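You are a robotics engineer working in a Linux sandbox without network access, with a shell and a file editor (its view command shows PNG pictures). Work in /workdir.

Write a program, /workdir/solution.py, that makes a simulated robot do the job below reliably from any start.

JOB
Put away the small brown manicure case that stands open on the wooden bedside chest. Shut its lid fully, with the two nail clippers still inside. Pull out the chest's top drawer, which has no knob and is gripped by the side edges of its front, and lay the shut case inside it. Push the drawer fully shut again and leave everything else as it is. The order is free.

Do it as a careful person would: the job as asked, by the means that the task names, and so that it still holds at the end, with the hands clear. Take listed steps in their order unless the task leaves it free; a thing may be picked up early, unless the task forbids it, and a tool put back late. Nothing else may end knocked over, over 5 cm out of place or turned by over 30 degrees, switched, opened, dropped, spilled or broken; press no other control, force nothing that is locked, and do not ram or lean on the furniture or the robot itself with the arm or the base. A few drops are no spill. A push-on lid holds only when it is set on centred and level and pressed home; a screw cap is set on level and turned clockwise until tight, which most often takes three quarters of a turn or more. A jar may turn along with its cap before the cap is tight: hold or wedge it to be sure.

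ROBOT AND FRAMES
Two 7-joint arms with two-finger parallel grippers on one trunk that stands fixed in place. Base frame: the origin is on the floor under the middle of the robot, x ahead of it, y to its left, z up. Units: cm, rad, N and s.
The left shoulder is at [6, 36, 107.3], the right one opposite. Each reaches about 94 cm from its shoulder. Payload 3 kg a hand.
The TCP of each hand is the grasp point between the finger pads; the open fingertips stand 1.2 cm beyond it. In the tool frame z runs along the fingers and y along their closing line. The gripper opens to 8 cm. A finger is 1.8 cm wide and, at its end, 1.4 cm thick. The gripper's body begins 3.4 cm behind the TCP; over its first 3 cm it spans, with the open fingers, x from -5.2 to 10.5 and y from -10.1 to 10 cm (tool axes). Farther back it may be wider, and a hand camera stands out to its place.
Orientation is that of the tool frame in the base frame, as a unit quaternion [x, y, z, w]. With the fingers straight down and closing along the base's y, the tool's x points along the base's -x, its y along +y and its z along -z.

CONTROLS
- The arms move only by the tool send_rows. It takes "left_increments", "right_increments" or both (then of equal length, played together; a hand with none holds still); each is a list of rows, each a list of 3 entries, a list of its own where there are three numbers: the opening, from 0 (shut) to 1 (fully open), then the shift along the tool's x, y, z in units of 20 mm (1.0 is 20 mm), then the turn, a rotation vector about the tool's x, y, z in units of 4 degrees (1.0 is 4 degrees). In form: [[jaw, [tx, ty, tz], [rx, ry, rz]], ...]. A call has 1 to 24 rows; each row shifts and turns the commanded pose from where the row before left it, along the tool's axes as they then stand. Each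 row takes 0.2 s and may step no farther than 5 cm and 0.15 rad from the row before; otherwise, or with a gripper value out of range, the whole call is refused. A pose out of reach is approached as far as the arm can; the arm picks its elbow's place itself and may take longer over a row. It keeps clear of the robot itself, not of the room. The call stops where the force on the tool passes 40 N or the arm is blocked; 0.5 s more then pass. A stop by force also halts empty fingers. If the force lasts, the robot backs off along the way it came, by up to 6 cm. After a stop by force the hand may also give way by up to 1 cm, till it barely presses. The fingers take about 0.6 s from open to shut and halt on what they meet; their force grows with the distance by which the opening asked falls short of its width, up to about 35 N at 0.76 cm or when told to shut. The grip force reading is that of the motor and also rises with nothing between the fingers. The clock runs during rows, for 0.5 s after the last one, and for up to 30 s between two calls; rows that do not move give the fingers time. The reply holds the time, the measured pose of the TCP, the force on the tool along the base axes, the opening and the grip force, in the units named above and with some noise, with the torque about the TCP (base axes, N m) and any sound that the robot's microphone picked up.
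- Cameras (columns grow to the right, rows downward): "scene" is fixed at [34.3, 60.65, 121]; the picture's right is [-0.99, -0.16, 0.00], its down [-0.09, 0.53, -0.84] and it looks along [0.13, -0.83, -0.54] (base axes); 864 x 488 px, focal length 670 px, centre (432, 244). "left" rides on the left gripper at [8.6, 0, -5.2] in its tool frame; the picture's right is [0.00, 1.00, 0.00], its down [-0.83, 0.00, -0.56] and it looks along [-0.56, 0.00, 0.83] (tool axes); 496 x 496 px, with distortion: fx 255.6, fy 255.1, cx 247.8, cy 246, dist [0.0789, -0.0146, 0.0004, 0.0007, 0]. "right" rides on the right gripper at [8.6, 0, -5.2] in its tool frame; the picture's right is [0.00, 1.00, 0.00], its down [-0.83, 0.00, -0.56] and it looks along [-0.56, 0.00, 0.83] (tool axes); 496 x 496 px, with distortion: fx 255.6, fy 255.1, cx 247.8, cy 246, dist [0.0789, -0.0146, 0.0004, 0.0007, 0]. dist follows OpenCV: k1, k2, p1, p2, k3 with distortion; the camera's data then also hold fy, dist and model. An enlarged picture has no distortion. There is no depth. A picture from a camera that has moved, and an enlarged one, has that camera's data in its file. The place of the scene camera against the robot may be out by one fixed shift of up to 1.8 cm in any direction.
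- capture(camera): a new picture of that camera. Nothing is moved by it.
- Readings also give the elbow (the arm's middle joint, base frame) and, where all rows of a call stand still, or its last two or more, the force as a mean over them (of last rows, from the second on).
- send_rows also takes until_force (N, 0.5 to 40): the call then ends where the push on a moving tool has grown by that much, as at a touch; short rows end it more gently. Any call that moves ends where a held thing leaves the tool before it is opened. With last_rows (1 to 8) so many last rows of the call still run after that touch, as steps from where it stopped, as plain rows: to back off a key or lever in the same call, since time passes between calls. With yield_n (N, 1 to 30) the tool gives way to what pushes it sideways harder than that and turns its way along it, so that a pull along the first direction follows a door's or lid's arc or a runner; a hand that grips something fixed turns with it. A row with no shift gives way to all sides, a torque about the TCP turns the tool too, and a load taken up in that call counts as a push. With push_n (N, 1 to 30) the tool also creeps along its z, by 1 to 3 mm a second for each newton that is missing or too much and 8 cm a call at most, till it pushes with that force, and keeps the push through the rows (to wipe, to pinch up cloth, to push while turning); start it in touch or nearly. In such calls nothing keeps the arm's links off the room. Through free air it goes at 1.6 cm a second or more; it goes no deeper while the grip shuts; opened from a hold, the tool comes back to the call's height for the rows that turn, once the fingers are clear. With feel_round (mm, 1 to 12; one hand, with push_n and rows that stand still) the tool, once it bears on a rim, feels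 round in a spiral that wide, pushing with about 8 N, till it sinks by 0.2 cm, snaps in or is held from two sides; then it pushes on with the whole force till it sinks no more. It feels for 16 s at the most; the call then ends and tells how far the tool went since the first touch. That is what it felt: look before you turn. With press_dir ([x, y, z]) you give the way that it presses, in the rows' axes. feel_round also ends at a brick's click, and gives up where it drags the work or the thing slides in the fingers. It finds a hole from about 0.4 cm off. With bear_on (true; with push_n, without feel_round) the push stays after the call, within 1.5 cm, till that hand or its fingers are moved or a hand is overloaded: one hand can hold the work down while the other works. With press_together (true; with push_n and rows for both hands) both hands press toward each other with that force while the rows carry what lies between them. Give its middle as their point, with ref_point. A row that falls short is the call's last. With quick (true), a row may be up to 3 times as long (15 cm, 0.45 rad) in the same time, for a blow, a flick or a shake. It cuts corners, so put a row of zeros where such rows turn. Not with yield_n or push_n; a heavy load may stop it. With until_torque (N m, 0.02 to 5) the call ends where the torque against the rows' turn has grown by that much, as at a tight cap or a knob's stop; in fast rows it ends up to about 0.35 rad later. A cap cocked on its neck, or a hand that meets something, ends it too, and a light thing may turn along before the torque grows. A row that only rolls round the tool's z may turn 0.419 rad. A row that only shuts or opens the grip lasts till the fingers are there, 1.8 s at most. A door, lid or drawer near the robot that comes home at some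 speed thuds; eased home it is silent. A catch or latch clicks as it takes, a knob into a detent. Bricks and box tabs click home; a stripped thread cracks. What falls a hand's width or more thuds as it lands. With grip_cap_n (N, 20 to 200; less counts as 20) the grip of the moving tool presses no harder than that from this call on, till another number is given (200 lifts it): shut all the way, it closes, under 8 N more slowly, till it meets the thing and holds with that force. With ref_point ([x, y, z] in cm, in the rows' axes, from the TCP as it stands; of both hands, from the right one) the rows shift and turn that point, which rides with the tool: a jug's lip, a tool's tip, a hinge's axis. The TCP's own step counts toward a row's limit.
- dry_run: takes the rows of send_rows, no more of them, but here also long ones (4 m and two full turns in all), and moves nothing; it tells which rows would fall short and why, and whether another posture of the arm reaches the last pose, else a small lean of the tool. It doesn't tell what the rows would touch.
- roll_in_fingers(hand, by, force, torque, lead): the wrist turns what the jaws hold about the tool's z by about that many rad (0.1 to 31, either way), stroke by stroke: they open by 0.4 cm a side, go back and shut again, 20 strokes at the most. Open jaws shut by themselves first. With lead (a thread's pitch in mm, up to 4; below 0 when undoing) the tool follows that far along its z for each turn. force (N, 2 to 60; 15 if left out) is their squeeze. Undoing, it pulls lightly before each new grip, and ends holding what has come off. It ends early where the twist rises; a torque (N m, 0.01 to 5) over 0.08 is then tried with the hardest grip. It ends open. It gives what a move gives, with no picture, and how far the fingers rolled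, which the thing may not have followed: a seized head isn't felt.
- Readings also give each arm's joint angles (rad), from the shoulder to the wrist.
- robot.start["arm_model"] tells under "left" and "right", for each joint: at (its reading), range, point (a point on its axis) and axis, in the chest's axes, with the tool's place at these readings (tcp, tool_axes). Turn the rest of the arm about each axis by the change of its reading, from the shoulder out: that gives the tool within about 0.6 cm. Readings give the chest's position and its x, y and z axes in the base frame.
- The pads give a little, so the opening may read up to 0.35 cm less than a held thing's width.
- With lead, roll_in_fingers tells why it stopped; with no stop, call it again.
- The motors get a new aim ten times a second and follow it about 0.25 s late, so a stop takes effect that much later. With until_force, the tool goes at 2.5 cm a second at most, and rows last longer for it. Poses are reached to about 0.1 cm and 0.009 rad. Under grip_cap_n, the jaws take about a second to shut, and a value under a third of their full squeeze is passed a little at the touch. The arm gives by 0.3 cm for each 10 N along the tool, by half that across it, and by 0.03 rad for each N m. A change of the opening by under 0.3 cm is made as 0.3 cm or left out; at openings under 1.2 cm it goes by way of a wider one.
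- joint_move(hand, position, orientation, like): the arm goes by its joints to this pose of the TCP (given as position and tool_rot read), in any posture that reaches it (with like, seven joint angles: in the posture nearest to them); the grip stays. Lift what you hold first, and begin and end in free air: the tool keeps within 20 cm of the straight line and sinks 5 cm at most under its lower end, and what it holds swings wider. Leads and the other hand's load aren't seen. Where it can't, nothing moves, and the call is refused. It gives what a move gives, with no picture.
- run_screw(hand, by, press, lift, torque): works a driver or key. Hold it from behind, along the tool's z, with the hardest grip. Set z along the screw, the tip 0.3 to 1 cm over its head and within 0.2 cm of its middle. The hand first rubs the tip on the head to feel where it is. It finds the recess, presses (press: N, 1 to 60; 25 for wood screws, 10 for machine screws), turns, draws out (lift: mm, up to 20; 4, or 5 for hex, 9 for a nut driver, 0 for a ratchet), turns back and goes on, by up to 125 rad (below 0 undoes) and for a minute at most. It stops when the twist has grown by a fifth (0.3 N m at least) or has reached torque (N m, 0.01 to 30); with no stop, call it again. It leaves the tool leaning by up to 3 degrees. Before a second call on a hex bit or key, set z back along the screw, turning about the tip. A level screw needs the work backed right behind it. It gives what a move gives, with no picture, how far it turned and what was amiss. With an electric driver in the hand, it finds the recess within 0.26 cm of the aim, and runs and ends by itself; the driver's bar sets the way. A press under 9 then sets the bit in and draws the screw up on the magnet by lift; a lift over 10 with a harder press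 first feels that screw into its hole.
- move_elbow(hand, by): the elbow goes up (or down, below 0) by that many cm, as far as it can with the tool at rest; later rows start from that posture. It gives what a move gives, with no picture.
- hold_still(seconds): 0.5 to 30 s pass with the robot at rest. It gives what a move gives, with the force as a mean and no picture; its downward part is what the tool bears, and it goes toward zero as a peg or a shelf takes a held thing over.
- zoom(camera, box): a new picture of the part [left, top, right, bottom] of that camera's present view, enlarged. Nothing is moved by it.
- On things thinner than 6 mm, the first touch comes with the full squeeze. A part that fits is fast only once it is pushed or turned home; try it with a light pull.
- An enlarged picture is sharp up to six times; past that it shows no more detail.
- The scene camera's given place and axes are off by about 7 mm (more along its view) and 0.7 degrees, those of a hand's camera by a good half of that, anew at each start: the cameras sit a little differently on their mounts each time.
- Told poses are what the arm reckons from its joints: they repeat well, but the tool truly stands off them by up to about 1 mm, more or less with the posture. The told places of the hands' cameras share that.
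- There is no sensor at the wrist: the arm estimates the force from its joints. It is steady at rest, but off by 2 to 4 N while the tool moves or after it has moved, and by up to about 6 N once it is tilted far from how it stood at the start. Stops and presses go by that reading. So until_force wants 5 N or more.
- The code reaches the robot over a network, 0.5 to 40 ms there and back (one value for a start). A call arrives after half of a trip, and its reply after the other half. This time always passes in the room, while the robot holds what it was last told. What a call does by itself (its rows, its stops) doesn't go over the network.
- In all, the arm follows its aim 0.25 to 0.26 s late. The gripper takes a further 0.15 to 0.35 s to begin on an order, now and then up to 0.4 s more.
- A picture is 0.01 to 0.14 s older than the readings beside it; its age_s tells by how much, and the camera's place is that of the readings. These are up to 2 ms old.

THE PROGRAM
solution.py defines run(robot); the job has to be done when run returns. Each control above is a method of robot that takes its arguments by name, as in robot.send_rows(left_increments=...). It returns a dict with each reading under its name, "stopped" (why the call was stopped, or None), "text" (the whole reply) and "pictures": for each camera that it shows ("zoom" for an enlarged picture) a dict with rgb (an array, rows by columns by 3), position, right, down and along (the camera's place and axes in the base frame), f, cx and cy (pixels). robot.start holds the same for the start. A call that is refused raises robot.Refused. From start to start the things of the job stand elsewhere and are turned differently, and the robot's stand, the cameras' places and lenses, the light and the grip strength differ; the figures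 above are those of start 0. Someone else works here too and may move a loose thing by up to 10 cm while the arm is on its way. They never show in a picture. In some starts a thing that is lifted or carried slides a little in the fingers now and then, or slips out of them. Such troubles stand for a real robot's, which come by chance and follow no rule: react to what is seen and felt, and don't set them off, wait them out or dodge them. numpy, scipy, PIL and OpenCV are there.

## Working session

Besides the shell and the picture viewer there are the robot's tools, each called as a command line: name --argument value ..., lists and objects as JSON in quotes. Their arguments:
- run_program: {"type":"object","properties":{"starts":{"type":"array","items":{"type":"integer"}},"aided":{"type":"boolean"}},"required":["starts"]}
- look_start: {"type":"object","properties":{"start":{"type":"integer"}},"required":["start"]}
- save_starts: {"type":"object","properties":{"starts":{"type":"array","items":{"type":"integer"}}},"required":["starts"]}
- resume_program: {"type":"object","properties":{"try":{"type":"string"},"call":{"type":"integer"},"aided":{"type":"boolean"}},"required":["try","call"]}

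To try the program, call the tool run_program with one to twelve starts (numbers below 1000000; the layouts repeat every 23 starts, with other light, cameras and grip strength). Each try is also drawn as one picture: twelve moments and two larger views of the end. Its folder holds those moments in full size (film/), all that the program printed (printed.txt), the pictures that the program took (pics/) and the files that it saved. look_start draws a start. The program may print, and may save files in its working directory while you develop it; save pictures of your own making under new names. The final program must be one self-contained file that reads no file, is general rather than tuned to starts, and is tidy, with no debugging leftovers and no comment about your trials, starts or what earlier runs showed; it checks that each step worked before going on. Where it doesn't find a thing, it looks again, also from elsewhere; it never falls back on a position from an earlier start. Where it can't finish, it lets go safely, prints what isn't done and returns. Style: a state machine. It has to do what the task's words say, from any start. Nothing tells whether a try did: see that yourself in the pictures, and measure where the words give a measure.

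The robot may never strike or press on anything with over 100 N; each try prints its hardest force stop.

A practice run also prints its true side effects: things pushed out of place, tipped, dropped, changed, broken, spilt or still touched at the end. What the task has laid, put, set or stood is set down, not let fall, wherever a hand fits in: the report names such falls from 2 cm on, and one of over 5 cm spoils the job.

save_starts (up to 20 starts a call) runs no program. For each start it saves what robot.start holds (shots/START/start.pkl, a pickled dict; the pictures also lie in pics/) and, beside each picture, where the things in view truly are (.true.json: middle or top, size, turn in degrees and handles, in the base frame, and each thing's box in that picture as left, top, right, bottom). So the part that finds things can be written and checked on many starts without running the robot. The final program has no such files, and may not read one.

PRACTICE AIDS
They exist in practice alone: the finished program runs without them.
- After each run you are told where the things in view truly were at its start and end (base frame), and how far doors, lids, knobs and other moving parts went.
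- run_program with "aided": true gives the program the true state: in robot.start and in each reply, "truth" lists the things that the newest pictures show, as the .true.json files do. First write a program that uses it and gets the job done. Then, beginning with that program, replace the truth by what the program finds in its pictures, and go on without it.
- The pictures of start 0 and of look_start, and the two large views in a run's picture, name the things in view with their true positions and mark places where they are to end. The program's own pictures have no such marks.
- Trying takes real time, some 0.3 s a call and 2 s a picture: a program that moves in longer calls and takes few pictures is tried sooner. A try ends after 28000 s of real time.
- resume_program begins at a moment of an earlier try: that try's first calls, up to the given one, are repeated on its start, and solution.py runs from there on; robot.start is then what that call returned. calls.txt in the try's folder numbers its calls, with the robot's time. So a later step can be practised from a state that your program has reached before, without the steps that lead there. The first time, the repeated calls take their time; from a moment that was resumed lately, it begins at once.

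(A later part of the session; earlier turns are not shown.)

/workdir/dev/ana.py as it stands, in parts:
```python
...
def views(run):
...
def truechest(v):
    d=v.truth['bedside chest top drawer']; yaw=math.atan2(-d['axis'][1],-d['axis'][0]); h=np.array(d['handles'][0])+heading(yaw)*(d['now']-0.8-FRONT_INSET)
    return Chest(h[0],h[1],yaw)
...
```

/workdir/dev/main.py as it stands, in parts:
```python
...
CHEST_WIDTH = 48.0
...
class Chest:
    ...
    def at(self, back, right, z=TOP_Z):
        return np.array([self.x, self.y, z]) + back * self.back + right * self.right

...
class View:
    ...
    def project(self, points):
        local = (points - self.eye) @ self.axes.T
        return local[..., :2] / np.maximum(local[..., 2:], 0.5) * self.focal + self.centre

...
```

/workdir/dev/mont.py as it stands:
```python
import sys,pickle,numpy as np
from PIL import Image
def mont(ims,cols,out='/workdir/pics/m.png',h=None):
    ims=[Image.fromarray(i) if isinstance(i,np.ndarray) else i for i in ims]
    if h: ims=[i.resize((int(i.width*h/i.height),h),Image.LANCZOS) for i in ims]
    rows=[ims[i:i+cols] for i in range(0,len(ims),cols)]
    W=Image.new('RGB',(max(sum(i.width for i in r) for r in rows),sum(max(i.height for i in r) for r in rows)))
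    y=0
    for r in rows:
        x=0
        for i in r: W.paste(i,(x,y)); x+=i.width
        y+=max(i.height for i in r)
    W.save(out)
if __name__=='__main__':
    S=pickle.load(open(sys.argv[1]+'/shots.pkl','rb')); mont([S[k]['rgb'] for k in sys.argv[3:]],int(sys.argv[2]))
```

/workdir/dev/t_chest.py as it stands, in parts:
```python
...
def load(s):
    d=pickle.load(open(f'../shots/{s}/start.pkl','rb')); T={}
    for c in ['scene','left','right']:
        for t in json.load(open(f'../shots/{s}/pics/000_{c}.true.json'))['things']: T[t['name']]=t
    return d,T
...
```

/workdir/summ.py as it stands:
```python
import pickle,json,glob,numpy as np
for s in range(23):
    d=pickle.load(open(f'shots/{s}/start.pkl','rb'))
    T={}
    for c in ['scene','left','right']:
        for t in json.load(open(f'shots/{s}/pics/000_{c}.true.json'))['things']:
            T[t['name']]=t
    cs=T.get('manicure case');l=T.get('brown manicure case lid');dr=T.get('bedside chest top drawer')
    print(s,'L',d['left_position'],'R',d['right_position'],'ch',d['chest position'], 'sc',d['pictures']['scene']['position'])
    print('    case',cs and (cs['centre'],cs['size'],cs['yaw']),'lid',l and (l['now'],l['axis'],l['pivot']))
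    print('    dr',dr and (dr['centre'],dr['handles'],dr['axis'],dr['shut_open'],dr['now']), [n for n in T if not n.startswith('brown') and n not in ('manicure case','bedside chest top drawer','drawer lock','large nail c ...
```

```bash
cd /workdir/dev; python summ.py 011; for s in 24 29; do echo == $s; awk '/STATE lay_case/{f=1} f' ../runs/011_start$s/log.txt | cut -c1-250; done
```

```text
011_start23 L0 SiLiOOiPYiDiDF t 179.1 iou 0.94 lid 84.8,84.2,0.0,0.6,0.0,0.0 err [0.2, 0.17, 0.9, 1.0]  back -0.24 right -0.85 yaw 0.10 ['click', 'thud'] cal 0.79 2
        EXC Setback("the left arm stopped: stopped in row 4 (left hand): the arm was blocked (arm near the robot's body); the commanded pose is now the measured one")
011_start24 L1 SiLiOOiPYiDiDiDiDiF t 171.8 iou 0.96 lid 83.7,83.7,0.0,0.0,0.0,0.0,0.0,0.0,0.0 err [0.15, 0.34, 0.6, 1.4]  back -0.16 right -0.96 yaw 0.33 ['click'] cal 0.69 2
        EXC Setback("the left arm stopped: stopped in row 1 (left hand): the arm was blocked (arm near the robot's body); the commanded pose is now the measured one")
        EXC Setback('the right arm stopped: stopped in row 11 (right hand): the arm was blocked (forearm on something outside); the commanded pose is now the measured one')
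        EXC Setback('the right arm stopped: stopped in row 11 (right hand): the arm was blocked (forearm on something outside); the commanded pose is now the measured one')
        EXC Setback('the right arm stopped: stopped in row 10 (right hand): the arm was blocked (forearm on something outside); the commanded pose is now the measured one')
011_start26 L3 SiLiOOiPYiDF t 161.8 iou 0.93 lid 84.8,83.7,1.7,2.3,1.1 err [0.15, 0.08, 1.2, 1.4]  back 0.17 right -1.06 yaw -0.12 ['click'] cal 0.58 3
011_start29 L6 SiLiOOiPYiiPYiDiDiDiDiF t 223.8 iou 0.93 lid 84.2,83.7,0.6,1.1,3.4,0.6,0.0,1.1,0.0,0.6,0.0 err [0.19, 0.11, 1.0, 2.4]  back -0.09 right -1.31 yaw -0.33 ['click'] cal 0.68 2
        EXC Setback('the right arm stopped: stopped in row 4 (right hand): the held thing left the tool; the commanded pose is now the measured one')
        EXC Setback("the left arm stopped: stopped in row 1 (left hand): the arm was blocked (arm near the robot's body); the commanded pose is now the measured one")
        EXC Setback("the left arm stopped: stopped in row 1 (left hand): the arm was blocked (arm near the robot's body); the commanded pose is now the measured one")
        EXC Setback('the right arm stopped: stopped in row 10 (right hand): the arm was blocked (forearm on something outside); the commanded pose is now the measured one')
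        EXC Setback('the right arm stopped: stopped in row 10 (right hand): the arm was blocked (forearm on something outside); the commanded pose is now the measured one')
011_start33 L10 SiLiOOiPYiDiDiDiDiF t 182.4 iou 0.91 lid 83.7,84.2,1.1,0.0,0.0,0.0,0.0,0.6,0.0 err [0.11, 0.07, 0.9, 1.4]  back -0.18 right -0.70 yaw -0.09 ['click'] cal 0.80 2
        EXC Setback("the left arm stopped: stopped in row 1 (left hand): the arm was blocked (arm near the robot's body); the commanded pose is now the measured one")
        EXC Setback("the left arm stopped: stopped in row 2 (left hand): the arm was blocked (arm near the robot's body); the commanded pose is now the measured one")
        EXC Setback('the right arm stopped: stopped in row 10 (right hand): the arm was blocked (forearm on something outside); the commanded pose is now the measured one')
        EXC Setback('the right arm stopped: stopped in row 10 (right hand): the arm was blocked (forearm on something outside); the commanded pose is now the measured one')
011_start35 L12 SiLiOOiPYiDF t 152.7 iou 0.96 lid 84.2,83.7,2.3,2.9,0.0 err [0.19, 0.15, 0.4, 1.9]  back -0.08 right -0.79 yaw 0.06 ['click'] cal 0.70 2
011_start36 L13 SiLiOOiPYiDF t 151.7 iou 0.94 lid 83.7,83.7,0.0,0.0,0.0 err [0.17, 0.08, 0.9, 1.4]  back -0.22 right -0.56 yaw -0.17 ['click', 'thud'] cal 0.63 2
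011_start39 L16 SiLiOOiPYiDF t 151.2 iou 0.94 lid 85.9,85.9,0.0,0.0,0.0 err [0.17, 0.21, 1.0, 1.0]  back 0.08 right -0.51 yaw 0.20 ['click', 'thud'] cal 0.76 2
011_start41 L18 SiLiOOiPYiDF t 150.4 iou 0.92 lid 84.8,87.7,0.6,1.1,0.0 err [0.25, 0.18, 1.3, 3.1]  back -0.06 right -0.71 yaw -0.10 ['click'] cal 0.77 2
011_start42 L19 SiLiOOiPYiDF t 150.6 iou 0.91 lid 85.9,85.4,4.0,3.4,1.1 err [0.13, 0.17, 1.2, 3.0]  back -0.13 right -1.09 yaw 0.08 ['click'] cal 0.70 2
011_start44 L21 SiLiOOiPYiDF t 156.2 iou 0.95 lid 84.8,83.7,0.6,1.7,0.0 err [0.21, 0.17, 1.1, 2.0]  back -0.14 right -0.46 yaw -0.11 ['click', 'thud'] cal 0.66 2
011_start45 L22 SiLiOOiPYiDF t 147.0 iou 0.93 lid 84.2,85.9,4.0,3.4,0.0 err [0.18, 0.24, 0.7, 3.0]  back -0.01 right -1.12 yaw -0.20 ['click'] cal 0.68 2
== 24
STATE lay_case
49 t 95.3 right 4  [62.88, -18.33, 63.14] F [0.8, -0.1, -2.7] o 5.95 q [ 0.43  1.   -0.1   1.83  0.26  0.33  0.29] el [ 35. -24. 118.] 
50 t 97.5 right 8  [48.81, -15.49, 63.08] F [0.1, 0.7, -1.6] o 5.95 q [ 0.51  0.85 -0.01  2.25  0.25  0.04  0.24] el [ 32. -22. 122.] 
51 t 99.6 right 8  [48.86, -15.58, 48.77] F [0.1, -0.3, -2.0] o 5.95 q [ 0.47  1.29  0.01  1.91  0.23 -0.05  0.24] el [ 35. -21. 108.] 
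52 t 103.6 right 19 {'until_force': 7} [48.95, -15.53, 45.87] F [0.7, -0.3, -0.3] o 5.95 q [ 0.48  1.38  0.01  1.82  0.23 -0.06  0.25] el [ 35. -21. 105.] ['stopped in row 17 (right hand): the force on the tool changed by as much as was asked; the co
53 t 104.5 right 1  [48.86, -15.57, 45.86] F [1.2, 1.4, -0.5] o 7.96 q [ 0.48  1.38  0.01  1.82  0.23 -0.05  0.25] el [ 35. -21. 105.] 
54 t 105.8 right 3  [48.89, -15.58, 48.81] F [1.4, 0.9, -1.0] o 7.96 q [ 0.48  1.28  0.01  1.91  0.23 -0.05  0.25] el [ 35. -21. 108.] 
STATE inspect
55 t 109.7 right 17  [51.02, -15.66, 73.05] F [0.2, 0.4, -1.6] o 7.96 q [ 0.33  0.57  0.07  2.34 -0.15  0.24 -0.49] el [ 29. -28. 129.] 
56 capture right
57 t 112.8 right 13  [51.04, -15.57, 73.11] F [1.7, -0.3, -0.9] o 7.96 q [ 0.58  0.58 -0.11  2.34  0.26  0.24  0.41] el [ 27. -24. 129.] 
58 capture right
  CASE n=2 50.95 -15.62 yaw 270.0 lid 0.0 z 44.3 iou 0.961 ERR -0.05 -0.02 yaw -0.0 lid -1.0 (0.9s)
STATE shut_drawer
  PLAN [0.11, 0.16, 0.14, 0.19, 0.29, 0.29, 0.07, 0.12, 0.16, 0.16, 0.09, 0.01, 0.36, 0.35, 0.19, 0.14, 0.38] ('left', 'lean 20', 'slack 0.38', None) (1.5s)
59 t 117.1 right 11  [44.17, -36.08, 92.26] F [1.1, 1.2, -1.8] o 7.96 q [ 0.34 -0.24 -0.37  2.76 -0.15  0.61  0.1 ] el [  7. -39. 140.] 
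60 t 121.9 left 19  [31.45, -5.53, 60.51] F [0.0, 0.4, 0.2] o 8.01 q [ 1.57  1.07 -0.49  2.19 -0.52 -0.17  1.85] el [ 10.   5. 116.] 
61 t 123.6 left 1  [31.48, -5.49, 60.5] F [0.2, 1.0, 0.2] o 0.0 q [ 1.57  1.07 -0.49  2.19 -0.52 -0.17  1.85] el [ 10.   5. 116.] 
62 t 124.6 left 5 {'until_force': 10} [31.48, -5.49, 60.5] F [0.3, 0.9, 0.3] o 0.0 q [ 1.57  1.07 -0.49  2.19 -0.52 -0.17  1.85] el [ 10.   5. 116.] ['stops so far: 1', "stopped in row 1 (left hand): the arm was blocked (arm near the robot's body); t
  EXC Setback("the left arm stopped: stopped in row 1 (left hand): the arm was blocked (arm near the robot's body); the commanded pose is now the measured one")
STATE inspect
63 t 129.1 left 19  [43.97, 35.93, 92.28] F [-1.1, 0.4, -0.7] o 8.01 q [ 0.69 -0.31 -0.75  2.77 -0.35  0.64  0.26] el [  7.  43. 139.] ['stops so far: 1']
64 t 131.8 right 11  [50.97, -15.61, 73.09] F [0.4, 0.0, -0.7] o 7.96 q [ 0.48  0.57 -0.04  2.34  0.1   0.23 -0.68] el [ 28. -25. 129.] ['stops so far: 1']
65 capture right
66 t 134.7 right 12  [50.97, -15.61, 73.1] F [0.7, 0.6, -0.3] o 7.96 q [ 0.74  0.6  -0.23  2.32  0.52  0.27  0.22] el [ 25. -21. 129.] ['stops so far: 1']
67 capture right
  CASE n=2 50.93 -15.60 yaw 270.0 lid 0.0 z 44.3 iou 0.966 ERR -0.07 -0.00 yaw 0.0 lid -1.0 (0.3s)
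STATE shut_drawer
  PLAN [0.11, 0.16, 0.14, 0.19, 0.28, 0.26, 0.07, 0.12, 0.17, 0.16, 0.09, 0.01, 0.36, 0.28, 0.19, 0.14, 0.32, 0.31, 0.26, 0.26, 0.14, 0.21, -1.0, -1.0, 0.39] ('left', 'lean 11', 'slack 0.39', None) (1.0s)
68 t 138.8 right 11  [44.64, -34.28, 90.35] F [0.0, 1.5, -2.1] o 7.96 q [ 0.62 -0.19 -0.62  2.76 -0.2   0.55  0.19] el [  9. -40. 140.] ['the right forearm leant on something, up to 69 N', 'stops so far: 2', 'stopped in row 11 (right hand): the arm w
  EXC Setback('the right arm stopped: stopped in row 11 (right hand): the arm was blocked (forearm on something outside); the commanded pose is now the measured one')
STATE inspect
69 t 141.5 right 11  [51.02, -15.62, 73.12] F [0.0, 0.6, 0.1] o 7.96 q [ 0.62  0.58 -0.14  2.34  0.32  0.24 -0.83] el [ 26. -23. 129.] ['the right forearm leant on something, up to 19 N', 'stops so far: 2']
70 capture right
71 t 144.4 right 12  [51.03, -15.61, 73.19] F [0.1, 0.6, -1.3] o 7.96 q [ 0.87  0.62 -0.35  2.3   0.69  0.31  0.1 ] el [ 24. -19. 128.] ['stops so far: 2']
72 capture right
  CASE n=2 50.85 -15.59 yaw 269.7 lid 0.0 z 44.3 iou 0.964 ERR -0.15 0.01 yaw -0.3 lid -1.0 (0.3s)
STATE shut_drawer
  PLAN [0.11, 0.16, 0.14, 0.19, 0.27, 0.29, 0.07, 0.12, 0.15, 0.15, 0.09, -0.01, 0.31, 0.35, 0.19, 0.14, 0.32, 0.31, 0.26, 0.26, 0.14, 0.21, -1.0, -1.0, 0.39] ('left', 'lean 11', 'slack 0.39', None) (1.0s)
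73 t 150.9 right 11  [44.24, -33.0, 88.55] F [0.1, 1.2, -0.3] o 7.96 q [ 0.9  -0.15 -0.87  2.76 -0.31  0.51  0.32] el [ 11. -40. 139.] ['the right forearm leant on something, up to 253 N', 'hardest press of base, trunk or arm so far: 235 N', 'stops s
  EXC Setback('the right arm stopped: stopped in row 11 (right hand): the arm was blocked (forearm on something outside); the commanded pose is now the measured one')
STATE inspect
74 t 153.6 right 11  [51.71, -15.31, 73.42] F [0.1, 0.7, -0.5] o 7.96 q [ 0.72  0.59 -0.22  2.31  0.51  0.26 -0.96] el [ 25. -21. 129.] ['the right forearm leant on something, up to 24 N', 'hardest press of base, trunk or arm so far: 235 N', 'stops s
75 t 154.3 right 1  [50.93, -15.62, 73.1] F [1.1, 0.8, -0.7] o 7.96 q [ 0.72  0.59 -0.21  2.33  0.5   0.26 -0.97] el [ 26. -21. 129.] ['hardest press of base, trunk or arm so far: 235 N', 'stops so far: 3']
76 capture right
77 t 157.5 right 13  [50.91, -15.62, 73.12] F [2.0, 1.4, -1.6] o 7.96 q [ 0.96  0.65 -0.42  2.29  0.81  0.35  0.02] el [ 23. -17. 128.] ['hardest press of base, trunk or arm so far: 235 N', 'stops so far: 3']
78 capture right
  CASE n=2 50.93 -15.58 yaw 269.7 lid 0.0 z 44.3 iou 0.962 ERR -0.07 0.02 yaw -0.3 lid -1.0 (0.3s)
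STATE shut_drawer
  PLAN [0.11, 0.16, 0.14, 0.19, 0.23, 0.29, 0.07, 0.12, 0.15, 0.16, 0.09, -0.01, 0.27, 0.36, 0.19, 0.14, 0.32, 0.31, 0.26, 0.26, 0.14, 0.21, -1.0, -1.0, 0.39] ('left', 'lean 11', 'slack 0.39', None) (1.0s)
79 t 162.1 right 11  [45.15, -30.83, 88.35] F [-0.2, -1.4, -0.9] o 7.96 q [ 1.12 -0.14 -1.04  2.73 -0.27  0.5   0.35] el [ 12. -39. 139.] ['the right forearm leant on something, up to 114 N', 'hardest press of base, trunk or arm so far: 235 N', 'stop
  EXC Setback('the right arm stopped: stopped in row 10 (right hand): the arm was blocked (forearm on something outside); the commanded pose is now the measured one')
STATE inspect
80 t 164.8 right 11  [50.92, -15.63, 73.05] F [0.3, 0.3, -0.1] o 7.96 q [ 0.85  0.62 -0.32  2.31  0.65  0.3  -1.08] el [ 24. -19. 128.] ['hardest press of base, trunk or arm so far: 235 N', 'stops so far: 4']
81 capture right
82 t 167.8 right 12  [50.94, -15.65, 73.06] F [0.8, 1.3, -1.4] o 7.96 q [ 1.06  0.68 -0.51  2.28  0.92  0.4  -0.05] el [ 22. -16. 127.] ['hardest press of base, trunk or arm so far: 235 N', 'stops so far: 4']
83 capture right
  CASE n=2 50.90 -15.61 yaw 270.0 lid 0.0 z 44.3 iou 0.966 ERR -0.10 -0.01 yaw -0.0 lid -1.0 (0.4s)
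STATE finish
84 t 171.8 right 11  [44.98, -31.77, 87.85] F [0.4, 0.3, -1.2] o 7.96 q [ 1.14 -0.12 -1.07  2.73 -0.29  0.51  0.35] el [ 13. -39. 139.] ['the right forearm leant on something, up to 320 N', 'hardest press of base, trunk or arm so far: 308 N', 'stops 
== 29
STATE lay_case
50 t 98.7 right 4  [64.4, -22.03, 63.19] F [-0.1, -0.6, 0.0] o 3.56 q [ 0.5   1.03 -0.23  1.79  0.55  0.38  0.94] el [ 34. -23. 117.] ['stopped in row 4 (right hand): the held thing left the tool; the commanded pose is now the measured one']
51 t 100.4 right 1  [64.39, -22.03, 63.18] F [-0.2, -0.5, 0.5] o 7.94 q [ 0.5   1.03 -0.23  1.79  0.55  0.38  0.94] el [ 34. -23. 117.] 
  EXC Setback('the right arm stopped: stopped in row 4 (right hand): the held thing left the tool; the commanded pose is now the measured one')
STATE inspect
52 t 102.8 right 9  [74.54, -20.29, 83.09] F [-0.2, -0.8, -1.5] o 7.94 q [ 0.53  0.82 -0.37  1.54  0.36  0.85  1.01] el [ 32. -24. 123.] 
53 capture right
54 t 107.8 right 22  [74.56, -20.26, 83.12] F [-1.4, -0.3, -1.1] o 7.94 q [ 0.17  0.77  0.07  1.55 -0.06  0.81 -1.17] el [ 34. -31. 124.] 
55 capture right
  CASE n=2 65.59 -23.87 yaw 207.7 lid 3.4 z 59.1 iou 0.966 ERR 0.19 0.03 yaw -0.3 lid 2.4 (0.3s)
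STATE inspect
56 t 110.3 right 8  [65.52, -23.91, 73.09] F [0.1, -0.5, 0.1] o 7.94 q [ 0.25  0.76 -0.04  1.93  0.07  0.45 -0.65] el [ 33. -30. 125.] 
57 capture right
58 t 113.3 right 12  [65.55, -23.88, 73.09] F [0.8, -0.4, -1.0] o 7.94 q [ 0.47  0.78 -0.26  1.92  0.39  0.49  0.34] el [ 32. -25. 124.] 
59 capture right
  CASE n=2 65.51 -23.88 yaw 208.0 lid 0.6 z 59.1 iou 0.965 ERR 0.11 0.02 yaw 0.0 lid -0.4 (0.3s)
STATE pick_case
60 t 116.0 right 9  [64.51, -22.06, 68.69] F [-1.3, -0.6, -0.7] o 7.94 q [ 0.6   0.91 -0.33  1.87  0.61  0.46  0.91] el [ 32. -22. 121.] 
61 capture right
  CASE n=1 65.56 -23.80 yaw 208.0 lid 2.9 z 59.1 iou 0.982 ERR 0.16 0.10 yaw 0.0 lid 1.9 (0.0s)
62 t 117.4 right 4  [64.53, -21.94, 64.17] F [-0.2, -1.1, 0.8] o 7.94 q [ 0.56  1.02 -0.28  1.79  0.63  0.42  0.9 ] el [ 34. -21. 117.] 
63 t 119.7 right 9 {'until_force': 8} [64.55, -21.96, 60.67] F [0.0, 1.0, 1.3] o 7.94 q [ 0.54  1.11 -0.26  1.72  0.64  0.39  0.9 ] el [ 34. -22. 114.] 
64 t 121.3 right 1  [64.52, -21.95, 60.63] F [-0.1, 1.4, 0.8] o 5.96 q [ 0.53  1.11 -0.26  1.72  0.64  0.39  0.9 ] el [ 34. -22. 114.] 
STATE lay_case
65 t 122.7 right 4  [64.51, -21.98, 63.1] F [0.5, -1.0, -1.6] o 5.96 q [ 0.55  1.04 -0.27  1.77  0.63  0.41  0.9 ] el [ 34. -22. 116.] 
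66 t 125.4 right 11  [48.41, -20.11, 63.15] F [0.8, 0.2, -0.9] o 5.96 q [ 0.42  0.84  0.01  2.31  0.34 -0.01  0.09] el [ 32. -24. 122.] 
67 t 127.5 right 8  [48.39, -20.1, 48.78] F [-0.2, -1.2, -2.0] o 5.96 q [ 0.38  1.28  0.03  1.97  0.31 -0.11  0.09] el [ 36. -24. 109.] 
68 t 131.5 right 19 {'until_force': 7} [48.44, -20.12, 45.85] F [-0.6, -1.0, 0.3] o 5.96 q [ 0.38  1.37  0.03  1.88  0.3  -0.11  0.1 ] el [ 36. -24. 106.] ['stopped in row 17 (right hand): the force on the tool changed by as much as was asked; the co
69 t 132.6 right 1  [48.44, -20.12, 45.85] F [-0.4, -0.8, 0.2] o 7.96 q [ 0.38  1.37  0.03  1.88  0.3  -0.11  0.1 ] el [ 36. -24. 106.] 
70 t 133.7 right 3  [48.42, -20.19, 48.83] F [-1.6, -1.6, -1.7] o 7.96 q [ 0.38  1.28  0.03  1.97  0.3  -0.11  0.09] el [ 36. -24. 109.] 
STATE inspect
71 t 137.5 right 16  [50.49, -20.17, 73.08] F [-0.4, 0.6, -0.2] o 7.96 q [ 0.3   0.55  0.03  2.42 -0.08  0.18 -0.54] el [ 28. -29. 130.] 
72 capture right
73 t 140.5 right 12  [50.48, -20.1, 73.03] F [-1.0, -0.8, 0.3] o 7.96 q [ 0.53  0.56 -0.13  2.4   0.36  0.2   0.33] el [ 27. -25. 130.] 
74 capture right
  CASE n=2 50.60 -20.16 yaw 270.3 lid 0.0 z 44.3 iou 0.971 ERR 0.00 -0.06 yaw 0.3 lid -1.0 (0.3s)
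STATE shut_drawer
  PLAN [0.21, 0.19, 0.08, 0.23, 0.16, 0.21, -0.0, 0.01, 0.12, 0.05, 0.1, 0.09, 0.25, 0.24, 0.19, 0.1, 0.31, 0.32, 0.09, 0.11, 0.29, 0.28, -1.0, -1.0, 0.29, 0.32, -0.02, 0.01, 0.35, 0.35, -1.0, -1.0] ('left', 'lean 11', 'slack 0.35', None) (1.3s)
75 t 144.7 right 10  [43.94, -35.99, 92.25] F [0.5, -0.1, -0.8] o 7.96 q [ 0.44 -0.26 -0.47  2.77 -0.2   0.61  0.15] el [  7. -40. 140.] 
76 t 150.0 left 24  [33.06, 3.18, 75.62] F [-0.5, 1.1, 0.6] o 8.0 q [ 1.34  0.44 -0.38  2.62 -0.04  0.08 -1.4 ] el [ 14.  17. 133.] 
77 t 152.5 left 10  [31.35, -2.01, 60.51] F [-0.1, 0.4, 0.9] o 8.0 q [ 1.31  0.97 -0.29  2.28 -0.33 -0.18 -1.67] el [ 16.   7. 119.] 
78 t 154.1 left 1  [31.38, -1.99, 60.51] F [-0.5, 0.2, 0.7] o 0.0 q [ 1.31  0.97 -0.29  2.28 -0.33 -0.18 -1.67] el [ 16.   7. 119.] 
79 t 155.4 left 5 {'until_force': 10} [31.42, -1.97, 60.42] F [0.3, 0.3, 0.4] o 0.0 q [ 1.31  0.98 -0.29  2.28 -0.33 -0.18 -1.67] el [ 16.   7. 118.] ['stops so far: 1', "stopped in row 1 (left hand): the arm was blocked (arm near the robot's body); 
  EXC Setback("the left arm stopped: stopped in row 1 (left hand): the arm was blocked (arm near the robot's body); the commanded pose is now the measured one")
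STATE inspect
80 t 160.8 left 24  [37.17, 15.24, 81.82] F [-0.2, 0.5, 0.4] o 8.0 q [ 1.41  0.15 -0.73  2.78  0.32  0.27 -0.4 ] el [ 13.  26. 138.] ['stops so far: 1']
81 t 163.3 left 10  [44.07, 35.93, 92.31] F [-0.7, 1.3, 0.6] o 8.0 q [ 0.91 -0.39 -0.99  2.75 -0.53  0.68  0.38] el [  7.  46. 138.] ['stops so far: 1']
82 t 165.8 right 10  [50.52, -20.17, 73.06] F [-1.6, 1.3, 0.4] o 7.96 q [ 0.48  0.55 -0.09  2.41  0.26  0.19 -0.8 ] el [ 27. -26. 130.] ['stops so far: 1']
83 capture right
84 t 169.0 right 13  [50.53, -20.17, 73.06] F [-1.4, 0.2, 0.8] o 7.96 q [ 0.74  0.58 -0.28  2.38  0.66  0.25  0.12] el [ 25. -22. 129.] ['stops so far: 1']
85 capture right
  CASE n=2 50.55 -20.13 yaw 269.7 lid 1.1 z 44.3 iou 0.971 ERR -0.05 -0.03 yaw -0.3 lid 0.1 (0.4s)
STATE shut_drawer
  PLAN [0.21, 0.19, 0.08, 0.23, 0.14, 0.21, -0.0, 0.01, 0.12, 0.04, 0.1, 0.09, 0.23, 0.24, 0.19, 0.1, 0.31, 0.32, 0.09, 0.11, 0.29, 0.28, -1.0, -1.0, 0.29, 0.32, -0.02, 0.01, 0.35, 0.35, -1.0, -1.0] ('left', 'lean 11', 'slack 0.35', None) (1.2s)
86 t 174.0 right 10  [43.94, -35.94, 92.18] F [-0.1, -0.7, -0.7] o 7.96 q [ 0.71 -0.31 -0.77  2.77 -0.36  0.63  0.26] el [  7. -43. 139.] ['stops so far: 1']
87 t 179.3 left 24  [33.07, 3.14, 75.7] F [-1.0, 0.9, 2.3] o 8.0 q [ 1.35  0.44 -0.39  2.62 -0.02  0.08 -1.41] el [ 14.  17. 133.] ['stops so far: 1']
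88 t 181.9 left 10  [31.35, -2.06, 60.57] F [0.0, -0.2, 1.1] o 8.0 q [ 1.31  0.97 -0.29  2.29 -0.31 -0.18 -1.68] el [ 16.   7. 119.] ['stops so far: 1']
89 t 183.4 left 1  [31.36, -2.05, 60.58] F [0.2, 0.0, 0.9] o 0.0 q [ 1.31  0.97 -0.29  2.29 -0.31 -0.18 -1.68] el [ 16.   7. 119.] ['stops so far: 1']
90 t 184.7 left 5 {'until_force': 10} [31.38, -2.03, 60.48] F [-0.4, -0.4, 0.3] o 0.0 q [ 1.31  0.97 -0.29  2.28 -0.31 -0.18 -1.68] el [ 16.   7. 119.] ['stops so far: 2', "stopped in row 1 (left hand): the arm was blocked (arm near the robot's body)
  EXC Setback("the left arm stopped: stopped in row 1 (left hand): the arm was blocked (arm near the robot's body); the commanded pose is now the measured one")
STATE inspect
91 t 190.1 left 24  [37.05, 15.27, 81.8] F [0.3, 0.4, -0.8] o 8.0 q [ 1.39  0.15 -0.71  2.79  0.29  0.26 -0.38] el [ 13.  26. 138.] ['stops so far: 2']
92 t 192.6 left 10  [43.91, 36.08, 92.3] F [-0.1, 1.0, 0.6] o 8.0 q [ 0.93 -0.41 -1.01  2.75 -0.55  0.69  0.39] el [  6.  47. 138.] ['stops so far: 2']
93 t 195.9 right 10  [50.52, -20.13, 73.11] F [-1.8, -1.1, -0.9] o 7.96 q [ 0.68  0.57 -0.23  2.39  0.59  0.23 -1.04] el [ 26. -23. 130.] ['stops so far: 2']
94 capture right
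95 t 198.9 right 12  [50.55, -20.16, 73.02] F [-0.2, -1.2, -1.5] o 7.96 q [ 0.94  0.64 -0.45  2.34  0.92  0.33 -0.07] el [ 24. -18. 128.] ['stops so far: 2']
96 capture right
  CASE n=2 50.59 -20.16 yaw 269.7 lid 0.0 z 44.3 iou 0.973 ERR -0.01 -0.06 yaw -0.3 lid -1.0 (0.3s)
STATE shut_drawer
  PLAN [0.21, 0.19, 0.08, 0.23, 0.14, 0.19, -0.0, 0.01, 0.12, 0.06, 0.1, 0.09, 0.24, 0.26, 0.19, 0.1, 0.3, 0.32, 0.08, 0.1, 0.29, 0.29, -1.0, -1.0, 0.29, 0.32, -0.02, 0.01, 0.35, 0.35, -1.0, -1.0] ('left', 'lean 11', 'slack 0.35', None) (1.2s)
97 t 203.8 right 10  [44.18, -34.73, 90.46] F [-1.7, 0.6, -1.8] o 7.96 q [ 0.9  -0.28 -0.94  2.76 -0.43  0.58  0.36] el [  9. -43. 139.] ['the right forearm leant on something, up to 51 N', 'hardest press of base, trunk or arm so far: 46 N', 'stops s
  EXC Setback('the right arm stopped: stopped in row 10 (right hand): the arm was blocked (forearm on something outside); the commanded pose is now the measured one')
STATE inspect
98 t 206.4 right 10  [50.61, -20.12, 72.97] F [0.3, -0.9, -1.1] o 7.96 q [ 0.77  0.59 -0.31  2.37  0.7   0.26 -1.12] el [ 25. -21. 129.] ['hardest press of base, trunk or arm so far: 46 N', 'stops so far: 3']
99 capture right
100 t 209.3 right 12  [50.62, -20.14, 73.06] F [-0.8, -0.9, 0.6] o 7.96 q [ 0.99  0.66 -0.51  2.33  0.95  0.37 -0.07] el [ 23. -17. 128.] ['hardest press of base, trunk or arm so far: 46 N', 'stops so far: 3']
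101 capture right
  CASE n=2 50.57 -20.13 yaw 269.7 lid 0.6 z 44.3 iou 0.971 ERR -0.03 -0.03 yaw -0.3 lid -0.4 (0.4s)
STATE shut_drawer
  PLAN [0.21, 0.19, 0.08, 0.23, 0.14, 0.19, -0.0, 0.01, 0.12, 0.07, 0.21, 0.09, 0.24, 0.26, 0.19, 0.1, 0.3, 0.32, 0.08, 0.1, 0.29, 0.29, -1.0, -1.0, 0.29, 0.32, -0.02, 0.01, 0.35, 0.35, -1.0, -1.0] ('left', 'lean 11', 'slack 0.35', None) (1.3s)
102 t 214.5 right 10  [44.71, -33.85, 89.71] F [0.6, -2.2, -1.2] o 7.96 q [ 1.08 -0.27 -1.1   2.74 -0.48  0.58  0.43] el [ 10. -44. 139.] ['the right forearm leant on something, up to 97 N', 'hardest press of base, trunk or arm so far: 46 N', 'stops 
  EXC Setback('the right arm stopped: stopped in row 10 (right hand): the arm was blocked (forearm on something outside); the commanded pose is now the measured one')
STATE inspect
103 t 217.3 right 11  [50.54, -20.09, 73.06] F [-0.7, -1.3, -1.1] o 7.96 q [ 0.85  0.61 -0.38  2.35  0.8   0.3  -1.18] el [ 24. -20. 129.] ['hardest press of base, trunk or arm so far: 46 N', 'stops so far: 4']
104 capture right
105 t 220.3 right 12  [50.59, -20.16, 73.13] F [-0.3, 1.0, -0.3] o 7.96 q [ 1.04  0.67 -0.56  2.33  1.02  0.4  -0.13] el [ 22. -16. 128.] ['hardest press of base, trunk or arm so far: 46 N', 'stops so far: 4']
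106 capture right
  CASE n=2 50.59 -20.15 yaw 269.7 lid 0.0 z 44.3 iou 0.972 ERR -0.01 -0.05 yaw -0.3 lid -1.0 (0.4s)
STATE finish
107 t 223.8 right 10  [44.01, -35.96, 92.37] F [-0.3, -1.4, 0.2] o 7.96 q [ 2.22  0.4  -2.13  2.75  0.54  0.69 -0.39] el [  6. -25. 138.] ['hardest press of base, trunk or arm so far: 46 N', 'stops so far: 4']
```

View /workdir/runs/011_start24/film.png

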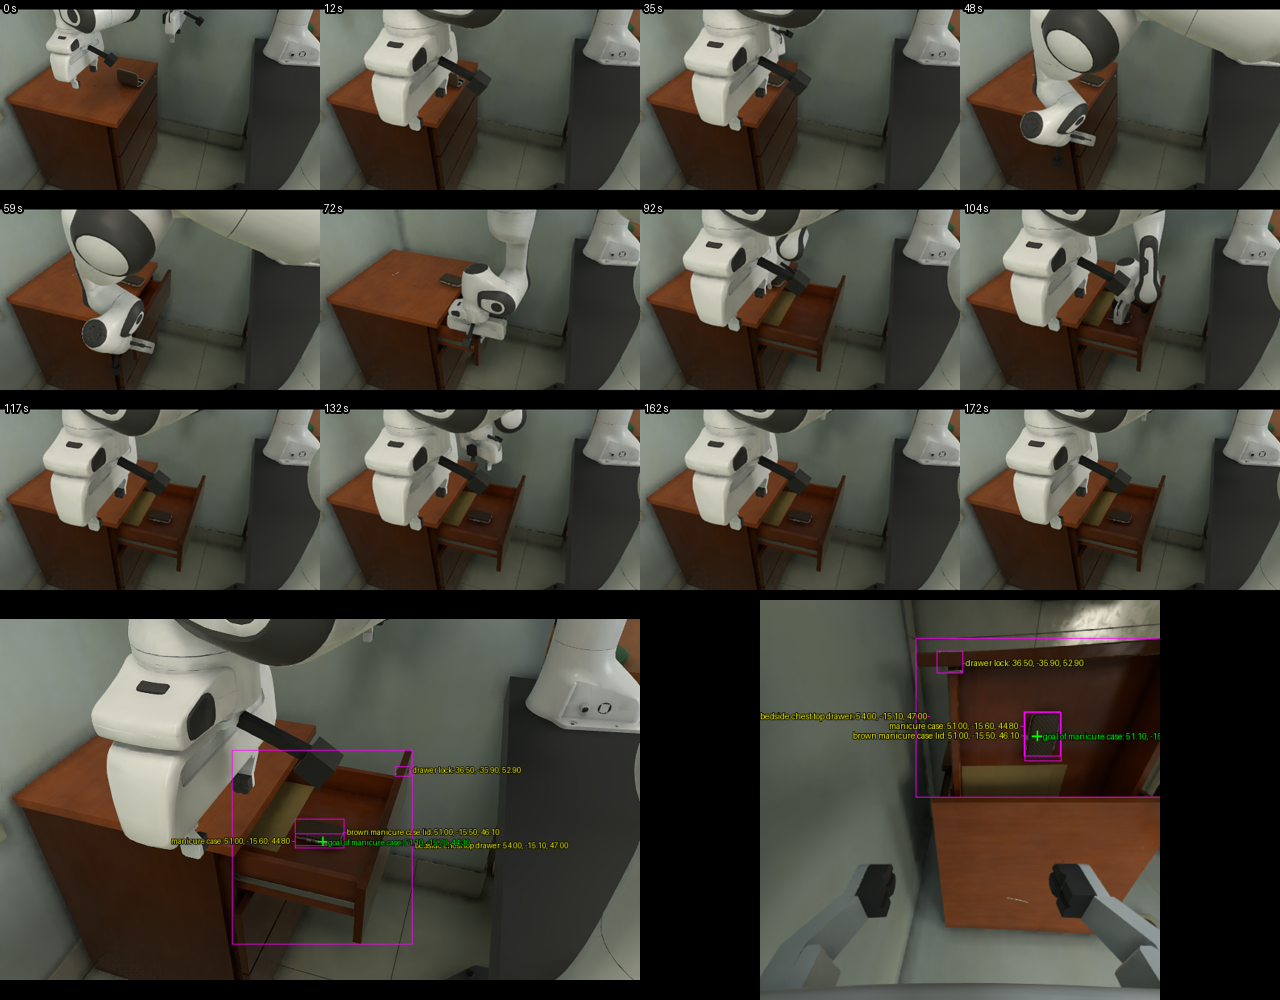

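```bash
cd /workdir/dev; cat fake.py; python - <<'E'
from ana import *
import json
for s in range(23):
    st=pickle.load(open(f'/workdir/shots/{s}/start.pkl','rb'))
    print(s,st['left_position'],st['right_position'],'el',st['right_elbow'],np.array(st['right_joint angles']))
m=st['arm_model']['right']
for k in m: print(k,np.round(m[k],2).tolist())
E
```

```text
# kinematic dry run of the planners on all layouts
from ana import *
import json,time,sys
def truth(s):
    T={}
    for c in ('scene','left','right'):
        for f in glob.glob(f'../shots/{s}/pics/*{c}.true.json'):
            d=json.load(open(f)); d=d if isinstance(d,list) else d.get('things',d)
            for t in d: T[t['name']]=t
    return T
def go(arm,plan,upto=None):
    if plan.posture is None: q,_=arm.linkage.follow(arm.joints,arm.route(plan.way[0]))
    else: q=plan.posture
    q,_=arm.linkage.follow(q,plan.way[:upto]); arm.joints=q; arm.aim=plan.way[:upto][-1]
def show(n,p,t): return '%s %s'%(n,'NONE' if p is None else '%s%s %.2f l%.0f'%(p.arm.name[0],'' if p.posture is None else 'J',p.slack,math.degrees(math.acos(min(1,-p.way[0][1][2,2])))))+'(%.0f)'%(time.time()-t)
def park(j,arm):
    for a in j.arms:
        if a is not arm:
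            p=a.plan([(a.shoulder+[38,0,-15],pointing_down(0))]); go(a,p)
for s in map(int,sys.argv[1:]):
    st=pickle.load(open(f'../shots/{s}/start.pkl','rb')); j=Job.__new__(Job); j.robot=Fake(st); j.arms=[Arm(j.robot,n) for n in ('left','right')]; j.pulled=0
    class v: truth=truth(s)
    try: j.chest=truechest(v); j.case=c=truecase(v)
    except KeyError as e: print(s,'no truth',e); continue
    j.arm=arm=j.arms_near(c.middle)[0]; park(j,None); out=[]
    t=time.time(); p=best_plan(arm.plan(j.lid_way(c,pointing_down(arm.bearing(c.middle),l))) for l in np.radians(range(0,31,5))); out.append(show('lid',p,t))
    if p: go(arm,p)
    for leans,goal in (((40,35,30,25),FIRST_PULL),((0,15),FULL_PULL)):
        t=time.time(); p=best_plan(j.edge_plans(leans,goal)); out.append(show('edge',p,t)); j.pulled=goal
        if p: park(j,p.arm); go(p.arm,p)
    park(j,arm); t=time.time(); p=best_plan(j.carrying_plans()); out.append(show('pick',p,t))
    if p:
        if p: go(arm,p); out.append('r%.0f'%((p.way[-1][0]-j.chest.at(0,0))@j.chest.right))
    t=time.time(); p=best_plan(j.pushing_plans(),2*GOOD_SLACK); out.append(show('push',p,t))
    if p: out.append('r%.0f'%((p.way[-1][0]-j.chest.at(0,0))@j.chest.right))
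    print(s,'d%.0f'%np.linalg.norm((c.middle-arm.shoulder)[:2]),' | '.join(out))
0 [59.5, 8.23, 88.04] [53.59, -44.07, 87.44] el [18.91, -37.9, 137.2] [-0.11  0.16 -0.05  2.46  0.01  0.53 -0.18]
1 [48.12, 6.52, 87.89] [41.93, -34.64, 83.68] el [14.41, -35.7, 138.88] [ 0.06  0.   -0.02  2.85  0.    0.29  0.04]
2 [57.14, 3.67, 90.01] [46.62, -41.24, 88.17] el [13.09, -36.92, 139.19] [-0.14 -0.03  0.01  2.7   0.    0.48 -0.13]
3 [64.54, 11.98, 84.51] [49.12, -45.82, 87.36] el [16.09, -38.32, 138.31] [-0.23  0.07  0.    2.59  0.    0.48 -0.22]
4 [51.7, 9.15, 86.29] [49.09, -45.88, 85.76] el [17.39, -38.6, 137.8] [-0.22  0.11 -0.01  2.6   0.    0.44 -0.23]
5 [54.78, 38.85, 82.57] [56.32, -5.91, 84.79] el [23.79, -24.7, 132.18] [ 0.58  0.45 -0.04  2.09  0.03  0.61  0.52]
6 [62.14, 13.3, 89.09] [51.84, -42.82, 85.53] el [19.22, -37.7, 137.1] [-0.1   0.16 -0.04  2.52  0.02  0.45 -0.16]
7 [54.68, 1.79, 86.73] [42.58, -51.99, 85.13] el [14.6, -39.81, 138.6] [-0.41  0.04 -0.01  2.73  0.    0.37 -0.41]
8 [59.61, 30.97, 82.4] [58.66, -17.13, 82.67] el [25.88, -29.9, 132.5] [ 0.27  0.44  0.07  2.18 -0.06  0.53  0.39]
9 [60.09, 0.62, 90.26] [42.82, -35.42, 81.08] el [18.1, -35.6, 137.58] [ 0.07  0.12 -0.04  2.81  0.02  0.21 -0.  ]
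10 [68.06, 13.78, 81.31] [53.23, -40.99, 87.83] el [18.2, -37.1, 137.61] [-0.07  0.13 -0.04  2.48  0.01  0.53 -0.11]
11 [64.92, 2.86, 85.97] [52.1, -42.45, 88.93] el [16.61, -37.52, 138.1] [-0.14  0.08 -0.    2.52  0.    0.55 -0.14]
12 [60.01, 30.25, 83.49] [59.27, -11.56, 84.78] el [25.6, -28.11, 132.22] [ 0.35  0.45  0.07  2.08 -0.06  0.61  0.47]
13 [57.96, -0.54, 80.48] [42.48, -41.51, 81.07] el [17.99, -37.39, 137.6] [-0.07  0.12 -0.07  2.81  0.04  0.21 -0.18]
14 [58.48, 10.97, 84.85] [53.47, -42.34, 84.29] el [21.1, -37.78, 136.2] [-0.1   0.23 -0.03  2.47  0.01  0.44 -0.14]
15 [45.89, 40.15, 90.26] [52.38, -13.57, 89.94] el [18.21, -30.0, 137.0] [ 0.46  0.17 -0.01  2.34  0.    0.62  0.45]
16 [55.72, 32.32, 80.45] [64.27, -14.71, 80.66] el [29.61, -28.19, 128.5] [ 0.3   0.61  0.05  1.94 -0.05  0.59  0.38]
17 [55.58, 6.12, 79.81] [51.0, -43.71, 83.5] el [20.39, -37.98, 136.51] [-0.1   0.21 -0.06  2.54  0.03  0.39 -0.2 ]
18 [52.16, 42.3, 80.97] [61.12, -9.51, 89.5] el [24.71, -27.99, 132.91] [ 0.37  0.42  0.08  1.98 -0.05  0.74  0.48]
19 [51.6, 37.31, 82.09] [66.55, -17.28, 85.64] el [28.6, -30.18, 130.1] [ 0.22  0.54  0.08  1.89 -0.07  0.71  0.34]
20 [59.91, 6.16, 83.25] [48.01, -35.37, 86.49] el [15.61, -35.79, 138.51] [ 0.03  0.04 -0.02  2.67  0.    0.43  0.01]
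21 [67.6, 3.35, 83.41] [52.1, -44.53, 89.98] el [16.0, -37.78, 138.27] [-0.17  0.06 -0.01  2.5  -0.01  0.58 -0.18]
22 [57.52, 34.65, 83.17] [59.86, -5.59, 83.43] el [26.79, -25.09, 130.02] [ 0.46  0.55  0.05  1.96 -0.04  0.64  0.55]
at [0.46, 0.55, 0.05, 1.95, -0.05, 0.64, 0.54]
range [[-2.86, 2.86], [-1.73, 1.73], [-2.86, 2.86], [0.1, 3.04], [-2.86, 2.86], [-0.58, 3.12], [-3.65, 2.08]]
point [[6.0, -36.0, 0.0], [6.0, -36.0, 0.0], [20.73, -28.65, 26.97], [26.83, -25.12, 22.68], [52.32, -10.15, -3.18], [52.32, -10.15, -3.18], [59.85, -5.6, -13.89]]
axis [[0.0, 0.0, 1.0], [-0.45, 0.89, 0.0], [0.47, 0.23, 0.85], [-0.49, 0.87, 0.03], [0.51, 0.31, -0.8], [-0.52, 0.86, -0.0], [0.0, -0.0, -1.0]]Traceback (most recent call last):
  File "<stdin>", line 7, in <module>
    return _wrapfunc(a, 'round', decimals=decimals, out=out)
    return _wrapit(obj, method, *args, **kwds)
    result = getattr(arr, method)(*args, **kwds)
numpy._core._exceptions._UFuncOutputCastingError: Cannot cast ufunc 'multiply' output from dtype('float64') to dtype('bool') with casting rule 'same_kind'
```

```bash
cd /workdir/dev; cat > t3.py <<'E'
from ana import *
ims=[]
for run,ns in (('011_start24',(3,5,56,58)),('011_start29',(53,55))):
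    V=views('../runs/'+run)
    for n in ns:
        if n not in V: print(run,list(V)); continue
        v=V[n]; ch=truechest(v)
        im=np.clip((v.rgb-6)*1.6,0,255).astype(np.uint8).copy()
        for off,col in ((8,(255,0,0)),(12,(0,255,0)),(16,(0,0,255))):
            P=np.array([ch.at(b,CHEST_WIDTH+off,0) for b in np.linspace(-80,60,57)])
            ok=((P-v.eye)@v.axes[2])>5
            for u in v.project(P[ok]): cv2.circle(im,tuple(int(x) for x in u),1,col,-1)
        ims.append(im)
mont(ims,3)
E
python t3.py
```

```text
(no output)
```

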